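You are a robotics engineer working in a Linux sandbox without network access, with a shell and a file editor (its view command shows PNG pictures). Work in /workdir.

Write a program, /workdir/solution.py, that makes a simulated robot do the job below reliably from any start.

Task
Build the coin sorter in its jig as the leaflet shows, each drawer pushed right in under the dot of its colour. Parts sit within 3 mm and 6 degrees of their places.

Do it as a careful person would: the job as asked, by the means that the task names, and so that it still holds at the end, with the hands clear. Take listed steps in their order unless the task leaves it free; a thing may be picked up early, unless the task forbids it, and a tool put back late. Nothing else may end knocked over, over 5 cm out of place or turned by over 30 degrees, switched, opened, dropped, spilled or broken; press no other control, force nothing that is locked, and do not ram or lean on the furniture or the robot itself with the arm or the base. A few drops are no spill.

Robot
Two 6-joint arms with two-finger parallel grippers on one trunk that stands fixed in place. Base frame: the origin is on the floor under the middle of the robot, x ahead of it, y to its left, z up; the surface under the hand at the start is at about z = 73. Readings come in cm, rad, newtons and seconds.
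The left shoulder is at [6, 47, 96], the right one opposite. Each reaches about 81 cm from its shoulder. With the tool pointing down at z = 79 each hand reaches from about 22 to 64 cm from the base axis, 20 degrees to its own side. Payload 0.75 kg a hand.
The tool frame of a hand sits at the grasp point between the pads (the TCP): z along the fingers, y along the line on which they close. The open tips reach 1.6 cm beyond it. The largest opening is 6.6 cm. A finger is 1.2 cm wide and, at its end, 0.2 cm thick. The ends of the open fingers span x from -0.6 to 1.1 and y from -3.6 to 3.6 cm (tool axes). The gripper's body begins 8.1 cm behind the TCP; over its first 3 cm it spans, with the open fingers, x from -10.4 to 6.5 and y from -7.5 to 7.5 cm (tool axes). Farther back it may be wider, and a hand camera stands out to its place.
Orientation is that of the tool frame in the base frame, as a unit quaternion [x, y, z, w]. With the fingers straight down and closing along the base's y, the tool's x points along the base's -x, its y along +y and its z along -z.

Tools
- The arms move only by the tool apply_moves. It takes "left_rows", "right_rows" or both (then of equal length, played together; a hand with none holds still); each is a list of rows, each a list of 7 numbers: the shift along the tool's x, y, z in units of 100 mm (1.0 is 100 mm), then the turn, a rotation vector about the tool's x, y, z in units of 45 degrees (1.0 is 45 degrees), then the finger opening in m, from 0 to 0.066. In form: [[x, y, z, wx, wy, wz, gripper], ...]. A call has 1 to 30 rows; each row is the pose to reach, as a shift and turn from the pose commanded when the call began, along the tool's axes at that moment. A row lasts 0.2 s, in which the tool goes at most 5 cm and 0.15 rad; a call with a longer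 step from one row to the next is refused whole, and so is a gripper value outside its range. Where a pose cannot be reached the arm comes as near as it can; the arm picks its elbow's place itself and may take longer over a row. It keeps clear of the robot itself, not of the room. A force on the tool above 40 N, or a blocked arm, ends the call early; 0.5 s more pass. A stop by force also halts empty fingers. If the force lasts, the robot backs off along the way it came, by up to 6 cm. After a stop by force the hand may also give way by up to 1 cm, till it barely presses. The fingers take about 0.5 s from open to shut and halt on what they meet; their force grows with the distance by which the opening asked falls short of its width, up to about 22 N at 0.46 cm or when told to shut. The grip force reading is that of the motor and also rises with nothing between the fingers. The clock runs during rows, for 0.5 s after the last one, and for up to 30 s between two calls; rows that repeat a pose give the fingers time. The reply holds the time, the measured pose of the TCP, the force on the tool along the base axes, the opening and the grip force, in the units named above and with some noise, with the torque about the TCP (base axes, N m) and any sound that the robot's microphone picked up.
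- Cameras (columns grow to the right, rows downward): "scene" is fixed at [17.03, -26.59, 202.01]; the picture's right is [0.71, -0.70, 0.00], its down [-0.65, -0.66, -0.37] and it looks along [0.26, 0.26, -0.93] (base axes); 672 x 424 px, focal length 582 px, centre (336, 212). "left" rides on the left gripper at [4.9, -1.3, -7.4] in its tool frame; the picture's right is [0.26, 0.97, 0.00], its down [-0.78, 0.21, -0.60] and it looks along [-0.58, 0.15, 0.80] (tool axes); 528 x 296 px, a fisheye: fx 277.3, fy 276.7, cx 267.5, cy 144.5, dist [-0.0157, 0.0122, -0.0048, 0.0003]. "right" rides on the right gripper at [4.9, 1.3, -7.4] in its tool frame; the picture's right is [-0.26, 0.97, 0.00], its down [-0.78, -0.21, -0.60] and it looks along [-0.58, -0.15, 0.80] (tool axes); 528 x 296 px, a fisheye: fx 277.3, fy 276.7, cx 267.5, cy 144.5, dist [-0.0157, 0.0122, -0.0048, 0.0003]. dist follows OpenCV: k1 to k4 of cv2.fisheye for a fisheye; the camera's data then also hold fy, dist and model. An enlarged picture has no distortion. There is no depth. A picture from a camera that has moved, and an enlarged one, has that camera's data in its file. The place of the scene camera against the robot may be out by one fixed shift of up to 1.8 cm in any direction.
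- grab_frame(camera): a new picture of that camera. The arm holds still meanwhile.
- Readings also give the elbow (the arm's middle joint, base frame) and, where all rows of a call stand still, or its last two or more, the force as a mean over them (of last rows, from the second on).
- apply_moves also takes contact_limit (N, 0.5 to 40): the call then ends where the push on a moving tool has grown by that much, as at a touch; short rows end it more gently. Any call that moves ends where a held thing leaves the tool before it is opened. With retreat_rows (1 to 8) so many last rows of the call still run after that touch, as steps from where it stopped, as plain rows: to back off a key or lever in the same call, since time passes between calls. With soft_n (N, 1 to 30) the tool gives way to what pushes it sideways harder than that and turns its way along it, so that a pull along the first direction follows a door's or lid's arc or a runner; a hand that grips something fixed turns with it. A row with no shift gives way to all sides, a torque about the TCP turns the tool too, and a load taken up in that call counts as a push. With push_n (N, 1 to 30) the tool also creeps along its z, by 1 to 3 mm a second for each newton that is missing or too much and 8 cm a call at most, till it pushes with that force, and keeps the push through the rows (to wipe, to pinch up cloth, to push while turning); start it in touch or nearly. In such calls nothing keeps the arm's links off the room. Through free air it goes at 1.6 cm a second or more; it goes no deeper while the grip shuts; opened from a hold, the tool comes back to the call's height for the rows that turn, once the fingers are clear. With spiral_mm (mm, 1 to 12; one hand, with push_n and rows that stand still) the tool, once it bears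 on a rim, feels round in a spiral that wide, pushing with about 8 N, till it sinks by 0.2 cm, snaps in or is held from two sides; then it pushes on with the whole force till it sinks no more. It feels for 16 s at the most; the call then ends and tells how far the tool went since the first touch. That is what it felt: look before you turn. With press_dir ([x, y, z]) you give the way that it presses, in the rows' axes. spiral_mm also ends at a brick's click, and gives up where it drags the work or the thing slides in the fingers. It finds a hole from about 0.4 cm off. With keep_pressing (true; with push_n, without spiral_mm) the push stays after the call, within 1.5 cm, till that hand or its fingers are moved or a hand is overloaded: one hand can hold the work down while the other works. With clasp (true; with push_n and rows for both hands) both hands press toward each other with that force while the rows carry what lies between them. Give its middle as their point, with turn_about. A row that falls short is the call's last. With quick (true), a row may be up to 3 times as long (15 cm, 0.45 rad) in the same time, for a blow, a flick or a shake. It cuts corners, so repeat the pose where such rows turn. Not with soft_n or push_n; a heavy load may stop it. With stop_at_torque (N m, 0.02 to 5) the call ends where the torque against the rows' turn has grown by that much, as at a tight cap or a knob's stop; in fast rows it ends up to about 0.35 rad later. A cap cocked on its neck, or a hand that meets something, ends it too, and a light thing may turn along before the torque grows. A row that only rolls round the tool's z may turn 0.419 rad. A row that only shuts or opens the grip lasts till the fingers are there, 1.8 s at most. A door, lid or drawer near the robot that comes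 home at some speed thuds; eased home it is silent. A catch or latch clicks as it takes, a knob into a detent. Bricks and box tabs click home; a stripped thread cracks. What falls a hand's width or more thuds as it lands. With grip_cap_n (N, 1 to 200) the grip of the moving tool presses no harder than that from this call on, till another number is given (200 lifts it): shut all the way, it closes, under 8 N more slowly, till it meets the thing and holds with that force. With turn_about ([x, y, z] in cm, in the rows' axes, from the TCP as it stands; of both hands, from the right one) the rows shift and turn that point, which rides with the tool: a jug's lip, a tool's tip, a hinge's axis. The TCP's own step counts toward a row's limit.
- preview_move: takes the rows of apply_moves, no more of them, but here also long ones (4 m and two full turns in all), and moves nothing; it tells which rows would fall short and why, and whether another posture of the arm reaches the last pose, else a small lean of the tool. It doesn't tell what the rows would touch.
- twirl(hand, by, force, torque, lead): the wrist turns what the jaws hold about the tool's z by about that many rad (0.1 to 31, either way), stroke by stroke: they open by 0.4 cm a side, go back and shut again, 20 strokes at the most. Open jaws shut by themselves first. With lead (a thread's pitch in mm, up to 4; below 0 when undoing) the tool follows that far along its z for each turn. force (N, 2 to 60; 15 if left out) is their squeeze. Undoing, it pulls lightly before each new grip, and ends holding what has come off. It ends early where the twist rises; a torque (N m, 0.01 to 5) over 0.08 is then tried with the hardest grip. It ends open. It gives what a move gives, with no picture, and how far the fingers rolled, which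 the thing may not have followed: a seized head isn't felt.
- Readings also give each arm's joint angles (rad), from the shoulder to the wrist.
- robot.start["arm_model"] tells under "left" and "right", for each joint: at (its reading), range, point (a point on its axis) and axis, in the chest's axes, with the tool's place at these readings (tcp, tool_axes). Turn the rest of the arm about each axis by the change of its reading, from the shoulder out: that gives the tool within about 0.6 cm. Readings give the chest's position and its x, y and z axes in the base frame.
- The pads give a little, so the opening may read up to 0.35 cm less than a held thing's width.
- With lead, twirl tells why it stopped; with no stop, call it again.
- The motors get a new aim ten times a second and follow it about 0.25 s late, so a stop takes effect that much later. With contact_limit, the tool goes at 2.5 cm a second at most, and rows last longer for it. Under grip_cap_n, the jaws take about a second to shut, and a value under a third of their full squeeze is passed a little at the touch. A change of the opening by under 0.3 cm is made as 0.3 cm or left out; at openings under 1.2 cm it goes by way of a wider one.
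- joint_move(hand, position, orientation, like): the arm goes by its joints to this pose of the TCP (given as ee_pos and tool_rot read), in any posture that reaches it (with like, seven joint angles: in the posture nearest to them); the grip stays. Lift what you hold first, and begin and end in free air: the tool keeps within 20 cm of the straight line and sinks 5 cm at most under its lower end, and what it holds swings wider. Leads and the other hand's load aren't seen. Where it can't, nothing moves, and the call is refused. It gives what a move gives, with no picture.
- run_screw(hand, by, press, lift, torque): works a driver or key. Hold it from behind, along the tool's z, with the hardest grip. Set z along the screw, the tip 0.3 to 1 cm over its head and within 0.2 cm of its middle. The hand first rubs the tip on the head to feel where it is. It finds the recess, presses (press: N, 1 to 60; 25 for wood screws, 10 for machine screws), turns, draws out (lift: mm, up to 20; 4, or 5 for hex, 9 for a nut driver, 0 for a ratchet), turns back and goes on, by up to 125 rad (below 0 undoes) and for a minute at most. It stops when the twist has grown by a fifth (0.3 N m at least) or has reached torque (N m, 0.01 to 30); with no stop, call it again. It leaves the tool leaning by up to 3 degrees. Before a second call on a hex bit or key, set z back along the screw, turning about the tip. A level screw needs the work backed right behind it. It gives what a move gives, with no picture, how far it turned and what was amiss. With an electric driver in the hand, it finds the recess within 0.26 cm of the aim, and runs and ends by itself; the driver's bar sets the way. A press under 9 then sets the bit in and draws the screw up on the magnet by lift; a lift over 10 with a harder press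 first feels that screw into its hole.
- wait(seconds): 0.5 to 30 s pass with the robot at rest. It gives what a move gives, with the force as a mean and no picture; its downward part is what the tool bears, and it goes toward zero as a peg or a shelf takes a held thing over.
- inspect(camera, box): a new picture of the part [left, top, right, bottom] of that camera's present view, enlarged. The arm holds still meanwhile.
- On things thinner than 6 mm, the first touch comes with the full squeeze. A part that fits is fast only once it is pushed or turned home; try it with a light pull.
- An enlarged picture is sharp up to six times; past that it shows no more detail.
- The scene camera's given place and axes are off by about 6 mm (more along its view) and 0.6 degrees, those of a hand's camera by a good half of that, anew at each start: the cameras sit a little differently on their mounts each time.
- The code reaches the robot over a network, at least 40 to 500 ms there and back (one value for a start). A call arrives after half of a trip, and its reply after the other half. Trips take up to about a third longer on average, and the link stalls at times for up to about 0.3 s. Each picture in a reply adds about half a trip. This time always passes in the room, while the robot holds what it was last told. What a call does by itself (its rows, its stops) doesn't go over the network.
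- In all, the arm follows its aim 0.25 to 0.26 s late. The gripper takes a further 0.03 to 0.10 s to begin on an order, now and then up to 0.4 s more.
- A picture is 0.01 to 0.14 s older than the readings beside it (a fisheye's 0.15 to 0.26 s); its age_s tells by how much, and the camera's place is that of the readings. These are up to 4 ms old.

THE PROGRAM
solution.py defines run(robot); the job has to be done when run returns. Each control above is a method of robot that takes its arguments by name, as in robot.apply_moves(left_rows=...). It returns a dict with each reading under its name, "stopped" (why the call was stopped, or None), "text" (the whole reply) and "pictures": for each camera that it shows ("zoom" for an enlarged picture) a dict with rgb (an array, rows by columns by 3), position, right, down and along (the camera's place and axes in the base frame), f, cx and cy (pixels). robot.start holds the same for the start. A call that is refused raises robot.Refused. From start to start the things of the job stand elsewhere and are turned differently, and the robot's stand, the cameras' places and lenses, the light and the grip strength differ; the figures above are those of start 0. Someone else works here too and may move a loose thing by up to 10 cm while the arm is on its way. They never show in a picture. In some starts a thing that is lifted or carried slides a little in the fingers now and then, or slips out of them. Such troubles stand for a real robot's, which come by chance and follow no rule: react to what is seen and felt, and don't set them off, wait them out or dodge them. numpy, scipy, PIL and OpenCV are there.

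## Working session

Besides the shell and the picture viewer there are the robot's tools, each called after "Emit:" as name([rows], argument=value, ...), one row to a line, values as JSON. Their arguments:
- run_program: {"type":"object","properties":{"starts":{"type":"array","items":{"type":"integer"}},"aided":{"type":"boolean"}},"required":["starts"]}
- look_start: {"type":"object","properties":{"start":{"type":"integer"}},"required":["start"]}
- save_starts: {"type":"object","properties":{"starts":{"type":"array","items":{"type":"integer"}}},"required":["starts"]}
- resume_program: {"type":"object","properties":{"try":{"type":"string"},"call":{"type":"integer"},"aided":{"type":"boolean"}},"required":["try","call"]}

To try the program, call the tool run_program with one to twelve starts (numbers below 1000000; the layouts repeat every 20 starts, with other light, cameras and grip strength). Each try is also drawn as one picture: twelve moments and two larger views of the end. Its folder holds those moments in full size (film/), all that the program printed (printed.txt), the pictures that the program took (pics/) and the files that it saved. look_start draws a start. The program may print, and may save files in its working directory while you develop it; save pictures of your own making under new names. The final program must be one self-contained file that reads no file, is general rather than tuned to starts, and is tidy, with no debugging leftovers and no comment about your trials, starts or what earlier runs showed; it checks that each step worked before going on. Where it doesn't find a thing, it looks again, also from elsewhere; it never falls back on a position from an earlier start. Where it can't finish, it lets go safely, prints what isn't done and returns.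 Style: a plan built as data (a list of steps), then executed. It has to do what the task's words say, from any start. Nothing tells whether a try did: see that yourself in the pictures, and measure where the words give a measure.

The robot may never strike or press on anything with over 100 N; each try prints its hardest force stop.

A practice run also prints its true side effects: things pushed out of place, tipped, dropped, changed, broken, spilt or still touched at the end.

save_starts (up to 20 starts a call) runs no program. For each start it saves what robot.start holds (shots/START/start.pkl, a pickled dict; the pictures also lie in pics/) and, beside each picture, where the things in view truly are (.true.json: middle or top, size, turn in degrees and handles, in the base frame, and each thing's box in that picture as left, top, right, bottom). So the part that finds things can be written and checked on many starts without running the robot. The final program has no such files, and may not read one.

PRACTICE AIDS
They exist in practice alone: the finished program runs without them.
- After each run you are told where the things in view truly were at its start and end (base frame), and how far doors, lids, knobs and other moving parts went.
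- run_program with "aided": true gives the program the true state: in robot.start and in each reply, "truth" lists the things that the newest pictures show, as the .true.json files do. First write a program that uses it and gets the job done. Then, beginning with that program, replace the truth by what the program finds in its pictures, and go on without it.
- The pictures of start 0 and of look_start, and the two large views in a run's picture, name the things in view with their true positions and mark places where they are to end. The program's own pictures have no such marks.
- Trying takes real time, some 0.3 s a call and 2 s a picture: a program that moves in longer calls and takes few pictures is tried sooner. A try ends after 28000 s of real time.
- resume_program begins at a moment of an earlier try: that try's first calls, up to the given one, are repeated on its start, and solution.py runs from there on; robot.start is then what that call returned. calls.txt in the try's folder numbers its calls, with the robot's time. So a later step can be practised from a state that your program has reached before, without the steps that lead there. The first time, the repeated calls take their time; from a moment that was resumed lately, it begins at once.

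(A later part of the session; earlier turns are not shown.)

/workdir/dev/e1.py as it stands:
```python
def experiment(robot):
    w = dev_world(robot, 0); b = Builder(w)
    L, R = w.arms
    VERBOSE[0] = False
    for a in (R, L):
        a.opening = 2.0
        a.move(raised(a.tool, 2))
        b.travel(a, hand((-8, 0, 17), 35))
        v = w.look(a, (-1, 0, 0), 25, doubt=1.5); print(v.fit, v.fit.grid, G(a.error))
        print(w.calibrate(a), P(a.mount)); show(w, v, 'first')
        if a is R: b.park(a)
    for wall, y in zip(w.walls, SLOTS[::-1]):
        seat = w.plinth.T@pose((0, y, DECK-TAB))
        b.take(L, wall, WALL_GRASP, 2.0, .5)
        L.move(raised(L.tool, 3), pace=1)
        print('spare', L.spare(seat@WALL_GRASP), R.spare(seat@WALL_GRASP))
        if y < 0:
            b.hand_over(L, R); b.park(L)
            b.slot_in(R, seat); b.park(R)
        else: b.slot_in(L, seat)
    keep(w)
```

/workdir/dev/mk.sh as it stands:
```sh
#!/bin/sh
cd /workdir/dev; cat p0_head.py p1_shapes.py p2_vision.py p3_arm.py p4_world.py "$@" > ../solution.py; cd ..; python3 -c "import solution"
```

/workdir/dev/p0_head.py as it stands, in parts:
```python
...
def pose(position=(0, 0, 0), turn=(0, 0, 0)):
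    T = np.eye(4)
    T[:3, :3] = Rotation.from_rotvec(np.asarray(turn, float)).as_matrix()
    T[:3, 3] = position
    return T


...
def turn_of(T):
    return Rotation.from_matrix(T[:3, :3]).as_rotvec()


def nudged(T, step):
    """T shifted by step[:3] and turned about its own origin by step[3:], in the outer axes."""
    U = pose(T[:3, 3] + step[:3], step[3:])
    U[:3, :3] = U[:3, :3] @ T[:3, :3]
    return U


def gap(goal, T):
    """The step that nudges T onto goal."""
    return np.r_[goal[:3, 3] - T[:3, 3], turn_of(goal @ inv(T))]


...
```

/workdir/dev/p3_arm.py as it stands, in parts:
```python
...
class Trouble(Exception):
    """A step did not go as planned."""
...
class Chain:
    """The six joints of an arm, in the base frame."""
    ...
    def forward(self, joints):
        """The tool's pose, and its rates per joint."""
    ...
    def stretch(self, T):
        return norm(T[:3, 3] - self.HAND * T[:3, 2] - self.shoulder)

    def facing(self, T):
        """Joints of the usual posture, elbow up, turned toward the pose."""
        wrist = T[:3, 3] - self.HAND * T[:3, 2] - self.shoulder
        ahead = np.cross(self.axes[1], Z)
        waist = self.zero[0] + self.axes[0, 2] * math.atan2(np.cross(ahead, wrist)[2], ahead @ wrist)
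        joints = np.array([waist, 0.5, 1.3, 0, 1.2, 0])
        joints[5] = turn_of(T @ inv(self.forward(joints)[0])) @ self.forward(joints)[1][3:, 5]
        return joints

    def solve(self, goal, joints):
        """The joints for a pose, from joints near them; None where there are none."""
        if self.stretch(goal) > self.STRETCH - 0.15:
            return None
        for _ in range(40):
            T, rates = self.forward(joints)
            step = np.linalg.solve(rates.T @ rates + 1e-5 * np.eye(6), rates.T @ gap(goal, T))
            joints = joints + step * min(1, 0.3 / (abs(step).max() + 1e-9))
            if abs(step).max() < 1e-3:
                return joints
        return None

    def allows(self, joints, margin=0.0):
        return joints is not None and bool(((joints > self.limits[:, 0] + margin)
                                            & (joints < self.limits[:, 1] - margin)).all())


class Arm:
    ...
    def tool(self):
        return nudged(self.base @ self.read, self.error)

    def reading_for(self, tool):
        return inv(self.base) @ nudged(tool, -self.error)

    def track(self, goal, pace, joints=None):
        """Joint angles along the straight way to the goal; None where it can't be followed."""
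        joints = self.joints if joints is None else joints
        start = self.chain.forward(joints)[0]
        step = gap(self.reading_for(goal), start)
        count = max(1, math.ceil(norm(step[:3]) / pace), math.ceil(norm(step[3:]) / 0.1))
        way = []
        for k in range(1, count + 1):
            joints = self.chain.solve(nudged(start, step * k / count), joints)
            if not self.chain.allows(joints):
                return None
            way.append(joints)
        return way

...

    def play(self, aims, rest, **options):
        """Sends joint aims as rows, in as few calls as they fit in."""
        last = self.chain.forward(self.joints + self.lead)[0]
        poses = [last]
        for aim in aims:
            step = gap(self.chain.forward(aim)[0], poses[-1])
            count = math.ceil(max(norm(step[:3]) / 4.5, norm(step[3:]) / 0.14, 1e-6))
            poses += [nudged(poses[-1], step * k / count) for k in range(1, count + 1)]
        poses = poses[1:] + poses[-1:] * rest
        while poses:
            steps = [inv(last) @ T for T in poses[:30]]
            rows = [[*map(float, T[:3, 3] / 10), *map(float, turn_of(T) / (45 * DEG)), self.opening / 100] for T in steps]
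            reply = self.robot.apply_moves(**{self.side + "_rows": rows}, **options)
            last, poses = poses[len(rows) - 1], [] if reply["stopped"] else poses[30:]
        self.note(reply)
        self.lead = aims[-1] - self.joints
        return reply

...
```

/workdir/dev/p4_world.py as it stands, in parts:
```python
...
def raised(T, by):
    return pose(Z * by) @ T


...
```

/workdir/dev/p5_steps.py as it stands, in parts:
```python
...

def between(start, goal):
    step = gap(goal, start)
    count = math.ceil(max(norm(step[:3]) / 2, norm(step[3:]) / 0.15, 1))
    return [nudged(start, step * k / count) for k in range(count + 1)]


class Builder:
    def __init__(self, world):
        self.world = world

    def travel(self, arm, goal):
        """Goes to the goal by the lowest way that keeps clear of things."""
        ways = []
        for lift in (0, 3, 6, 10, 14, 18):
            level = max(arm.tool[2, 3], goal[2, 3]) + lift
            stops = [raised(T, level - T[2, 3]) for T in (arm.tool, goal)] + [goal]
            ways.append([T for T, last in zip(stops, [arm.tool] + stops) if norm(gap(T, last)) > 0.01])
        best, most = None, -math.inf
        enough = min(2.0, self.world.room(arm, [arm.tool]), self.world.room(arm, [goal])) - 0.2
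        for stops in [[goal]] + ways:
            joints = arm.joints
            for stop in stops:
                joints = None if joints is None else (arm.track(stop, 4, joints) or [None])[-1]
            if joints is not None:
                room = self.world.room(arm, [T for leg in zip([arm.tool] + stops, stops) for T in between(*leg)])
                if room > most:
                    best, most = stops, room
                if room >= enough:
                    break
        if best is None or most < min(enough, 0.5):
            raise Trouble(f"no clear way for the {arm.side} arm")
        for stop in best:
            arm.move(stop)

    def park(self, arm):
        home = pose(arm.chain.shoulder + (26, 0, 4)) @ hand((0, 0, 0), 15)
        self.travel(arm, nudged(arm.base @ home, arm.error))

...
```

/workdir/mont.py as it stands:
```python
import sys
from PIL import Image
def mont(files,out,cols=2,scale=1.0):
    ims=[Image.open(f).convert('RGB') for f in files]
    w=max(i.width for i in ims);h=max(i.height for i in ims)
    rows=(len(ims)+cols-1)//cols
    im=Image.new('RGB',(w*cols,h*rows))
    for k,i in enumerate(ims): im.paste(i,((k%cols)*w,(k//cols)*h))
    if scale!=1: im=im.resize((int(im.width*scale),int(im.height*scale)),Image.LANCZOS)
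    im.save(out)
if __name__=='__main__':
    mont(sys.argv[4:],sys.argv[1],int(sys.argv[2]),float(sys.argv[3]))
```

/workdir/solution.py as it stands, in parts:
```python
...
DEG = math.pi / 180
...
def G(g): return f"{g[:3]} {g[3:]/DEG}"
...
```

```bash
cd /workdir/dev; python3 - <<'E'
s=open('p3_arm.py').read()
a=s.index("    def facing(self"); b=s.index("    def solve(self")
s=s[:a]+'''    def posture(self, goal):
        """The joints for a pose with the elbow up and the hand bent down; None where there are none."""
        wrist = goal[:3, 3] - self.HAND * goal[:3, 2] - self.shoulder
        ahead = np.cross(self.axes[1], Z)
        waist = self.zero[0] + self.axes[0, 2] * math.atan2(np.cross(ahead, wrist)[2], ahead @ wrist)
        joints = np.array([waist, 0.5, 1.3, 0, 1.2, 0])
        T, rates = self.forward(joints)
        joints[5] = turn_of(goal @ inv(T)) @ rates[3:, 5]
        joints = self.solve(goal, joints)
        if joints is None:
            return None
        if joints[4] < 0:
            joints[3:] = joints[3] + math.pi, -joints[4], joints[5] + math.pi
        return (joints + math.pi) % (2 * math.pi) - math.pi

'''+s[b:]
a=s.index("    def track(self"); b=s.index("    def play(self")
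s=s[:a]+'''    def tool_at(self, joints):
        return nudged(self.base @ self.chain.forward(joints)[0], self.error)

    def spare(self, goal):
        """How much reach is left at the goal (cm); below 0 where the arm can't take that pose."""
        T = self.reading_for(goal)
        spare, joints = Chain.STRETCH - self.chain.stretch(T), self.chain.posture(T)
        if joints is None:
            return min(spare, -0.1)
        return min(spare, 40 * (joints - self.chain.limits[:, 0]).min(), 40 * (self.chain.limits[:, 1] - joints).min())

    def route(self, stops):
        """Joint angles along a way by the joints through the stops; None where one is out of reach."""
        way = [self.joints]
        for stop in stops:
            start, end = way[-1], self.chain.posture(self.reading_for(stop))
            if not self.chain.allows(end):
                return None
            step = gap(self.chain.forward(end)[0], self.chain.forward(start)[0])
            count = math.ceil(max(norm(step[:3]) / 2.5, norm(step[3:]) / 0.1, abs(end - start).max() / 0.15, 1))
            way += [start + (end - start) * k / count for k in range(1, count + 1)] + [end]
        return way[1:-1]

    def move(self, goal, pace=3.0, push=None, **options):
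        """Goes straight to the goal, leaning on what it meets there with the force push."""
        start, way = self.chain.forward(self.joints)[0], [self.joints]
        step = gap(self.reading_for(goal), start)
        count = math.ceil(max(norm(step[:3]) / pace, norm(step[3:]) / 0.05, 1))
        for k in range(1, count + 1):
            way.append(self.chain.solve(nudged(start, step * k / count), way[-1]))
            if not self.chain.allows(way[-1]):
                raise Trouble(f"the {self.side} arm can't reach that far")
        return self.follow(way[1:], push, **options)

    def follow(self, way, push=None, **options):
        """Moves through the joint angles, with the lead that friction and the push call for."""
        before, lead, aims, load = self.joints, self.lead, [], np.zeros(6)
        if push is not None:
            load = self.chain.forward(way[-1])[1][:3].T @ self.base[:3, :3].T @ push / self.STIFFNESS
        for joints in way:
            turning = np.clip((joints + load - before) / 0.001, -1, 1)
            lead = np.clip(lead, *self.LEAD)
            lead = lead + abs(turning) * (np.where(turning > 0, self.LEAD[1], self.LEAD[0]) - lead)
            aims.append(joints + lead + load)
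            before = joints
        before = self.joints
        reply = self.play(aims, 1, **options)
        if push is None or reply["stopped"]:
            followed = (self.joints - before) * np.sign(turning) > 0.004
            self.lead = np.clip(np.where(followed, lead, self.lead), *self.LEAD)
        return reply

'''+s[b:]
open('p3_arm.py','w').write(s)
s=open('p5_steps.py').read()
a=s.index("def between"); b=s.index("class Builder")
s=s[:a]+s[b:]
a=s.index("    def travel"); b=s.index("    def park")
s=s[:a]+'''    def travel(self, arm, goal):
        """Goes to the goal by the lowest way that keeps clear of things."""
        routes = [[goal]]
        for lift in (0, 3, 6, 10, 14, 18):
            level = max(arm.tool[2, 3], goal[2, 3]) + lift
            routes.append([raised(T, level - T[2, 3]) for T in (arm.tool, goal) if level > T[2, 3] + 0.5] + [goal])
        enough = min(2.0, self.world.room(arm, [arm.tool]), self.world.room(arm, [goal])) - 0.2
        best, most = None, -math.inf
        for way in filter(None, map(arm.route, routes)):
            room = self.world.room(arm, [arm.tool_at(joints) for joints in way])
            if room > most:
                best, most = way, room
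            if room >= enough:
                break
        if most < min(enough, 0.5):
            raise Trouble(f"no clear way for the {arm.side} arm")
        arm.follow(best)

'''+s[b:]
open('p5_steps.py','w').write(s)
E
./mk.sh p5_steps.py dbg.py e1.py
```

```text
(no output)
```

Emit:
run_program(starts=[0])

```text
start 0: the program ran to its end; ended at 246 s after 131 calls; force stops 0; side effects: sorter wall is still touched; picture: runs/009_start0/film.png
truly, at the start (base frame, cm): sorter wall middle [52.0, 16.0, 78.9], turned -90.0 degrees; sorter wall middle [52.0, 20.2, 78.9], turned -90.0 degrees; sorter wall middle [52.0, 24.4, 78.9], turned -90.0 degrees; sorter wall middle [52.0, 28.6, 78.9], turned -90.0 degrees; coin chute middle [65.0, 18.5, 79.8], turned -90.0 degrees; white coin drawer middle [45.9, -26.5, 76.8], turned -90.0 degrees; yellow coin drawer middle [58.9, -22.0, 76.8], turned -90.0 degrees; red coin drawer middle [45.9, -17.5, 76.8], turned -90.0 degrees; sorter plinth middle [53.0, 0.0, 76.5], turned -90.0 degrees; sorter board middle [54.0, 0.0, 74.7], turned -90.0 degrees
truly, at the end (base frame, cm): sorter wall middle [51.2, -10.6, 77.0], turned -91.0 degrees; sorter wall middle [53.0, -2.9, 79.6], turned 91.0 degrees; sorter wall middle [53.0, 2.9, 79.6], turned -90.0 degrees; sorter wall middle [50.6, 11.6, 79.2], turned 27.0 degrees; coin chute middle [65.0, 18.5, 79.8], turned -90.0 degrees; white coin drawer middle [45.9, -26.5, 76.8], turned -90.0 degrees; yellow coin drawer middle [58.9, -22.0, 76.8], turned -90.0 degrees; red coin drawer middle [45.9, -17.5, 76.8], turned -90.0 degrees; sorter plinth middle [53.0, 0.0, 76.5], turned -90.0 degrees; sorter board middle [54.0, 0.0, 74.7], turned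 -90.0 degrees; sorter leaflet middle [81.4, 11.8, 86.3], turned -89.0 degrees
 0.13] [-0.92  1.37 -0.15] at [-0.8  -2.65  1.7 ] [-0.76 -0.28 -0.26]
  [v17] in
      home [0.38 0.2  1.02] [ 0.24 -1.68  0.17] [ 3.4  6.4 16.7]
stands 442 points, 77% 55 points, 71% [-0.29 -0.01  0.37] [-0.03 -0.48  0.52]
  [v18] stands
take wall 618 points, 80% 245 points, 85% [-0.19 -0.1  -0.13] [-1.66 -0.01  0.83] 30 points, 75% [-1.92 24.39  0.  ] [-0.13  0.01  0.41]
  [v19] take
grip 0.41 [ 0.04 -0.12  0.08] [0.28 0.01 0.04]
spare 7.73883100246416 2.8958655241151803
held 581 points, 81% 45 points, 67% [-0.13 -0.18 -0.26] [-1.81 -0.12  0.38] 54 points, 60% slid [0.07 0.   0.13] [-0.1   0.36 -0.07] at [-0.92  2.68  3.86] [-9.8   0.32 -0.83]
  [v20] held
      hover [ 0.03 -0.32  1.47] [-10.04  -0.17   0.09] [-4.4  7.   2. ]
      touch [-0.06 -0.17  1.06] [-9.74  0.09  0.26] [-0.7  0.3  7. ]
      swept [-0.04  0.06  1.04] [-10.04  -0.43   0.1 ] [ 4.2 -8.2  7.6]
      upright [0.11 0.14 0.77] [-2.81  0.01  0.26] [-1.3  6.1  6.1]
      down [0.12 0.11 0.02] [ 0.06 -0.14  0.27] [-0.6  6.1  8.4]
in 427 points, 76% 6 points, 35% [-0.22 -0.18 -0.23] [-1.86 -0.03  0.26] 40 points, 53% slid [-0.01 -0.14  0.08] [-1.75  0.   -0.09] at [-0.98  2.85  0.83] [-1.73 -0.06  0.06]
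  [v21] in
      home [ 0.01 -0.04  0.12] [ 0.08 -0.22 -0.13] [-3.3  6.8 11.2]
stands 601 points, 87% 82 points, 89% [ 0.    0.03 -0.02] [-0.17  0.36 -0.11]
  [v22] stands
take wall 491 points, 76% 192 points, 88% [-0.19 -0.09 -0.19] [-1.64  0.12  0.77] 61 points, 92% [-1.86 28.62 -0.01] [0.05 0.01 0.11]
  [v23] take
grip 0.41 [ 0.05 -0.07  0.14] [-0.2   0.13 -0.16]
spare 12.510980957534613 -2.1766019298681414
held 687 points, 86% 116 points, 75% [-0.14 -0.17 -0.23] [-1.85 -0.04  0.47] 46 points, 67% slid [-0.03  0.01  0.06] [-0.01  0.31 -0.03] at [-0.92  8.49  4.09] [-9.88  0.19 -0.16]
  [v24] held
      hover [ 0.04 -0.34  1.56] [-9.87 -0.32 -0.15] [ 3.7 -4.9 -3.9]
      touch [-0.04 -0.24  1.05] [-9.99  0.19  0.04] [-1.6  2.4  8.1]
      swept [ 0.02 -0.11  1.02] [-10.39  -0.23  -0.17] [ 5.  -7.1  8. ]
      upright [ 0.05 -0.12  1.08] [-3.1  -0.27 -0.12] [-5.   6.7 10.7]
      down [ 0.28 -0.39  1.09] [-0.16 -1.02 -0.46] [-7.4  8.7 17.7]
in 511 points, 87% 74 points, 75% [-0.19 -0.1  -0.28] [-1.89 -0.06  0.36] 26 points, 50% slid [0.   0.14 0.04] [1.43 0.68 0.64] at [-0.76  8.52  1.79] [ 1.23 -0.37  0.08]
  [v25] in
      home [ 0.39 -0.28  1.09] [ 0.41 -1.14 -0.08] [-2.7 -2.5 18.8]
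stands 423 points, 65% 6 points, 8% [ 0.01 -0.27 -0.02] [1.99 0.01 0.34]
  [v26] stands
KEEP at call 131
```

```bash
cd /workdir; cat runs/009_start0/printed.txt; python3 mont.py pics/a.png 6 0.6 runs/009_start0/v0*.jpg
```

```text
1139 points, 83% 289 points, 97% [-0.32  0.83  0.44] [-0.57 -1.72  2.64]
113 points, 75% [-0.08 -0.11 -0.1 ] [ 0.01  0.01 -0.  ]
  [v1] first
1138 points, 81% 318 points, 96% [-0.22 -0.4  -0.21] [-1.67 -0.66  0.85]
123 points, 81% [-0.   -0.07  0.01] [ 0.02  0.01 -0.01]
  [v2] first
take wall 828 points, 90% 199 points, 91% [-0.17 -0.21 -0.24] [-1.79 -0.07  0.63] 53 points, 88% [-1.78 16.01 -0.  ] [0.07 0.04 0.05]
  [v3] take
grip 0.41 [ 0.02 -0.14  0.1 ] [-0.39 -0.07 -0.2 ]
spare -2.312332984819051 12.45808148808893
offered 650 points, 80% 136 points, 94% [ 0.1  -0.14 -0.09] [-0.48  0.96  1.38] 47 points, 75% slid [-0.01 -0.14 -0.01] [-0.23  0.08  0.74] at [-11.16   0.15   7.13] [  0.35   2.31 -89.15]
  [v4] offered
taker 506 points, 50% 146 points, 94% [-0.83  2.29 -0.73] [-2.66 -2.62  1.55]
  [v5] taker
taker 743 points, 89% 176 points, 76% [-0.74  0.24 -0.66] [-2.48 -2.35  1.48] 76 points, 85% [-0.13 -0.07 -0.17] [ 0.15 -0.56 -0.22]
  [v6] taker
grip 0.41 [-0.08 -0.    0.03] [0.22 0.13 0.03]
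taken 639 points, 86% 155 points, 80% [-0.79  0.26 -0.64] [-2.34 -2.55  1.44] 68 points, 73% slid [ 0.18 -0.12 -0.21] [ 0.29  0.77 -0.08] at [-11.14   0.51   6.78] [ 1.32  0.54 90.53]
  [v7] taken
held 837 points, 87% 145 points, 82% [-0.84  1.36  0.1 ] [-1.11 -0.23  3.71] 73 points, 84% slid [ 0.01 -0.01 -0.04] [-0.31 -0.98 -0.19] at [-1.28 -7.14  4.78] [10.9   1.54  1.23]
  [v8] held
      hover [-0.07  0.34  1.34] [9.91 0.11 0.03] [ 3.7  4.3 -4.2]
      touch [-0.04  0.36  1.19] [ 9.86 -0.04  0.13] [-2.5 -2.4  7.1]
      swept [0.03 0.15 1.17] [10.28 -0.54  0.36] [3.9 7.1 6.9]
      upright [-0.05  0.18  1.11] [ 3.28 -0.24  0.24] [-4.6 -5.4  8.2]
      down [0.26 0.4  1.1 ] [ 0.33 -1.36  0.46] [-6.9 -7.  15.1]
in 552 points, 90% 115 points, 82% [-0.82  1.38  0.07] [-1.06 -0.08  3.8 ] 81 points, 84% slid [-0.18 -0.05  0.04] [-1.09  1.46 -0.32] at [-0.91 -8.32  1.8 ] [-0.71  0.24  0.22]
  [v9] in
      home [0.31 0.4  1.16] [ 0.1  -1.26  0.51] [-2.   3.3 16.9]
stands 501 points, 72% 30 points, 33% [ 0.   -0.05  0.  ] [-0.53  0.07 -2.39]
  [v10] stands
take wall 703 points, 87% 242 points, 85% [-0.2  -0.14 -0.23] [-1.66  0.02  0.69] 42 points, 91% [-2.02 20.2  -0.  ] [0.04 0.02 0.25]
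  [v11] take
grip 0.43 [-0.12 -0.04 -0.05] [-0.09 -0.13  0.25]
spare 2.7674544365342584 7.841975038368815
offered 550 points, 71% 141 points, 93% [ 0.08 -0.15 -0.12] [-0.54  0.99  1.3 ] 47 points, 69% slid [ 0.12 -0.08  0.  ] [-0.42  1.1  -0.25] at [-10.87   0.19   7.34] [  0.51   2.71 -89.76]
  [v12] offered
taker 491 points, 50% 146 points, 97% [-0.76  0.2  -0.71] [-2.63 -2.41  1.45]
  [v13] taker
taker 725 points, 93% 191 points, 78% [-0.69  0.34 -0.61] [-2.51 -2.36  1.28] 75 points, 86% [-0.36 -0.   -0.2 ] [-0.01 -0.8   0.  ]
  [v14] taker
grip 0.41 [0.16 0.08 0.04] [-0.2  -0.07 -0.1 ]
taken 632 points, 85% 160 points, 80% [-0.79  0.28 -0.65] [-2.32 -2.54  1.4 ] 63 points, 68% slid [-0.14  0.03 -0.03] [ 0.29  1.11 -0.21] at [-11.     0.38   7.08] [ 1.45  0.95 90.16]
  [v15] taken
held 481 points, 73% 25 points, 69% [-0.82  1.34  0.3 ] [-1.16 -0.73  3.49] 62 points, 74% slid [ 0.07 -0.02 -0.22] [-0.19 -0.1   0.38] at [-1.11 -1.44  5.16] [10.8   1.68  1.83]
  [v16] held
      hover [-0.06  0.33  1.44] [10.01  0.2   0.06] [1.1 1.4 1.9]
      touch [-0.02  0.21  1.2 ] [10.04 -0.41 -0.18] [-1.1 -0.6  8.3]
      swept [ 0.02 -0.06  1.17] [10.36 -0.82 -0.27] [5.  9.3 7.4]
      upright [-0.03  0.01  1.12] [ 3.3  -0.5  -0.15] [-4.9 -8.   9.4]
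      down [0.17 0.2  1.11] [ 0.09 -1.37  0.01] [-7.4 -8.7 14.5]
in 241 points, 78% 0 points, 0% [-0.7   1.46  0.04] [-1.1  -1.01  3.38] 66 points, 74% slid [-0.11 -0.07  0.13] [-0.92  1.37 -0.15] at [-0.8  -2.65  1.7 ] [-0.76 -0.28 -0.26]
  [v17] in
      home [0.38 0.2  1.02] [ 0.24 -1.68  0.17] [ 3.4  6.4 16.7]
stands 442 points, 77% 55 points, 71% [-0.29 -0.01  0.37] [-0.03 -0.48  0.52]
  [v18] stands
take wall 618 points, 80% 245 points, 85% [-0.19 -0.1  -0.13] [-1.66 -0.01  0.83] 30 points, 75% [-1.92 24.39  0.  ] [-0.13  0.01  0.41]
  [v19] take
grip 0.41 [ 0.04 -0.12  0.08] [0.28 0.01 0.04]
spare 7.73883100246416 2.8958655241151803
held 581 points, 81% 45 points, 67% [-0.13 -0.18 -0.26] [-1.81 -0.12  0.38] 54 points, 60% slid [0.07 0.   0.13] [-0.1   0.36 -0.07] at [-0.92  2.68  3.86] [-9.8   0.32 -0.83]
  [v20] held
      hover [ 0.03 -0.32  1.47] [-10.04  -0.17   0.09] [-4.4  7.   2. ]
      touch [-0.06 -0.17  1.06] [-9.74  0.09  0.26] [-0.7  0.3  7. ]
      swept [-0.04  0.06  1.04] [-10.04  -0.43   0.1 ] [ 4.2 -8.2  7.6]
      upright [0.11 0.14 0.77] [-2.81  0.01  0.26] [-1.3  6.1  6.1]
      down [0.12 0.11 0.02] [ 0.06 -0.14  0.27] [-0.6  6.1  8.4]
in 427 points, 76% 6 points, 35% [-0.22 -0.18 -0.23] [-1.86 -0.03  0.26] 40 points, 53% slid [-0.01 -0.14  0.08] [-1.75  0.   -0.09] at [-0.98  2.85  0.83] [-1.73 -0.06  0.06]
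  [v21] in
      home [ 0.01 -0.04  0.12] [ 0.08 -0.22 -0.13] [-3.3  6.8 11.2]
stands 601 points, 87% 82 points, 89% [ 0.    0.03 -0.02] [-0.17  0.36 -0.11]
  [v22] stands
take wall 491 points, 76% 192 points, 88% [-0.19 -0.09 -0.19] [-1.64  0.12  0.77] 61 points, 92% [-1.86 28.62 -0.01] [0.05 0.01 0.11]
  [v23] take
grip 0.41 [ 0.05 -0.07  0.14] [-0.2   0.13 -0.16]
spare 12.510980957534613 -2.1766019298681414
held 687 points, 86% 116 points, 75% [-0.14 -0.17 -0.23] [-1.85 -0.04  0.47] 46 points, 67% slid [-0.03  0.01  0.06] [-0.01  0.31 -0.03] at [-0.92  8.49  4.09] [-9.88  0.19 -0.16]
  [v24] held
      hover [ 0.04 -0.34  1.56] [-9.87 -0.32 -0.15] [ 3.7 -4.9 -3.9]
      touch [-0.04 -0.24  1.05] [-9.99  0.19  0.04] [-1.6  2.4  8.1]
      swept [ 0.02 -0.11  1.02] [-10.39  -0.23  -0.17] [ 5.  -7.1  8. ]
      upright [ 0.05 -0.12  1.08] [-3.1  -0.27 -0.12] [-5.   6.7 10.7]
      down [ 0.28 -0.39  1.09] [-0.16 -1.02 -0.46] [-7.4  8.7 17.7]
in 511 points, 87% 74 points, 75% [-0.19 -0.1  -0.28] [-1.89 -0.06  0.36] 26 points, 50% slid [0.   0.14 0.04] [1.43 0.68 0.64] at [-0.76  8.52  1.79] [ 1.23 -0.37  0.08]
  [v25] in
      home [ 0.39 -0.28  1.09] [ 0.41 -1.14 -0.08] [-2.7 -2.5 18.8]
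stands 423 points, 65% 6 points, 8% [ 0.01 -0.27 -0.02] [1.99 0.01 0.34]
  [v26] stands
KEEP at call 131
```

```bash
cd /workdir; python3 mont.py pics/a.png 4 0.85 runs/009_start0/v0{04,05,06,07,08,09,10,16,17,22,25,26}.jpg; cd dev; cat > t14.py <<'E'
import sys,pickle,glob
sys.path.insert(0,'/workdir')
from solution import *
np.set_printoptions(suppress=True,precision=2,linewidth=220)
run=sys.argv[1]
st=pickle.load(open('../shots/%d/start.pkl'%(int(run.split('start')[1])%20),'rb'))
D=[pickle.load(open(f,'rb')) for f in sorted(glob.glob(run+'/v*.pkl'))]
base=pose((-54,0,-75))
for i,h in enumerate(('left','right')):
    ch=Chain(st,h); A=[];E=[];N=[]; last=None
    for n,d in enumerate(D,1):
        tool,read,q,w,m=d['arms'][i]
        if norm((inv(tool)@d['T'])[:3,3])>9.5 or n==5: continue
        J=ch.forward(q)[1]
        A.append(np.hstack([J,np.eye(6)[:,:3],np.vstack([read[:3,:3],np.zeros((3,3))])])); E.append(gap(tool,base@read)); N.append(n)
    W=np.diag(1/np.r_[[.1]*3,[.3*DEG]*3]); P0=np.diag(1/np.r_[.01,.01,.015,.035,.035,.035,[1.]*3,[.2]*3]**2)
    H=P0.copy(); g=np.zeros(12)
    for n,a,e in zip(N,A,E):
        th=np.linalg.solve(H,g); r=e-a@th
        print(h,n,'e',G(e),' pred miss',G(r))
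        H+=a.T@W@W@a; g+=a.T@W@W@e
    print(np.linalg.solve(H,g)*np.r_[[57.3]*6,[1]*6])
E
python3 t14.py ../runs/009_start0
```

```text
left 2 e [-0.24 -0.32 -0.21] [-1.65 -0.66  0.85]  pred miss [-0.24 -0.32 -0.21] [-1.65 -0.66  0.85]
left 3 e [-0.17 -0.21 -0.24] [-1.79 -0.07  0.63]  pred miss [0.25 0.15 0.22] [-0.02 -0.42  0.47]
left 4 e [ 0.1  -0.14 -0.09] [-0.48  0.96  1.38]  pred miss [0.17 0.05 0.08] [-0.21  0.38  0.32]
left 11 e [-0.2  -0.14 -0.23] [-1.66  0.02  0.69]  pred miss [-0.06  0.09  0.08] [ 0.17 -0.09 -0.05]
left 12 e [ 0.08 -0.15 -0.12] [-0.54  0.99  1.3 ]  pred miss [ 0.   -0.01 -0.02] [-0.26  0.23  0.1 ]
left 19 e [-0.19 -0.1  -0.13] [-1.66 -0.01  0.83]  pred miss [-0.05  0.07  0.16] [ 0.09 -0.12  0.01]
left 20 e [-0.13 -0.18 -0.26] [-1.81 -0.12  0.38]  pred miss [ 0.12  0.03 -0.08] [ 0.04 -0.31 -0.24]
left 21 e [-0.22 -0.18 -0.23] [-1.86 -0.03  0.26]  pred miss [ 0.    0.02 -0.04] [ 0.   -0.04 -0.35]
left 22 e [-0.18 -0.13 -0.26] [-1.87 -0.16  0.05]  pred miss [ 0.07  0.07 -0.05] [-0.01 -0.18 -0.52]
left 23 e [-0.19 -0.09 -0.19] [-1.64  0.12  0.77]  pred miss [-0.11  0.03  0.07] [0.03 0.06 0.05]
left 24 e [-0.14 -0.17 -0.23] [-1.85 -0.04  0.47]  pred miss [ 0.06  0.01 -0.03] [-0.06 -0.22 -0.09]
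left 25 e [-0.19 -0.1  -0.28] [-1.89 -0.06  0.36]  pred miss [ 0.01  0.08 -0.07] [-0.07 -0.1  -0.18]
left 26 e [-0.17 -0.15 -0.26] [-1.79 -0.05  0.36]  pred miss [ 0.04  0.04 -0.02] [ 0.02 -0.15 -0.24]
[ 0.05  0.14 -0.56  0.14 -0.41  1.46 -0.32  0.1  -0.28 -0.    0.09  0.07]
right 1 e [-0.34  0.94  0.31] [-0.56 -1.72  2.64]  pred miss [-0.34  0.94  0.31] [-0.56 -1.72  2.64]
right 6 e [-0.74  0.24 -0.66] [-2.48 -2.35  1.48]  pred miss [-0.24 -0.13 -0.15] [-0.99  0.24  0.5 ]
right 7 e [-0.79  0.26 -0.64] [-2.34 -2.55  1.44]  pred miss [-0.04  0.01  0.01] [-0.34 -0.15  0.25]
right 8 e [-0.84  1.36  0.1 ] [-1.11 -0.23  3.71]  pred miss [0.03 0.02 0.03] [ 0.4   0.14 -0.12]
right 9 e [-0.82  1.38  0.07] [-1.06 -0.08  3.8 ]  pred miss [-0.06 -0.01 -0.  ] [0.23 0.14 0.01]
right 10 e [-0.78  1.42 -0.01] [-1.04  0.03  3.74]  pred miss [ 0.03  0.08 -0.04] [ 0.08  0.07 -0.11]
right 13 e [-0.76  0.2  -0.71] [-2.63 -2.41  1.45]  pred miss [-0.03 -0.03 -0.06] [-0.39 -0.33  0.15]
right 14 e [-0.69  0.34 -0.61] [-2.51 -2.36  1.28]  pred miss [0.08 0.09 0.08] [-0.35 -0.05  0.12]
right 15 e [-0.79  0.28 -0.65] [-2.32 -2.54  1.4 ]  pred miss [-0.02  0.01  0.01] [-0.22 -0.11  0.21]
right 16 e [-0.82  1.34  0.3 ] [-1.16 -0.73  3.49]  pred miss [ 0.05 -0.02  0.11] [ 0.13  0.1  -0.29]
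right 17 e [-0.7   1.46  0.04] [-1.1  -1.01  3.38]  pred miss [ 0.06  0.07 -0.16] [ 0.15 -0.33 -0.34]
right 18 e [-0.82  1.42  0.18] [-0.96 -0.09  3.58]  pred miss [-0.06  0.04  0.05] [ 0.11  0.37 -0.17]
[ 0.67  0.21  0.02 -2.   -1.6  -1.1  -0.44  0.15  0.14 -0.03  0.07  0.02]
```

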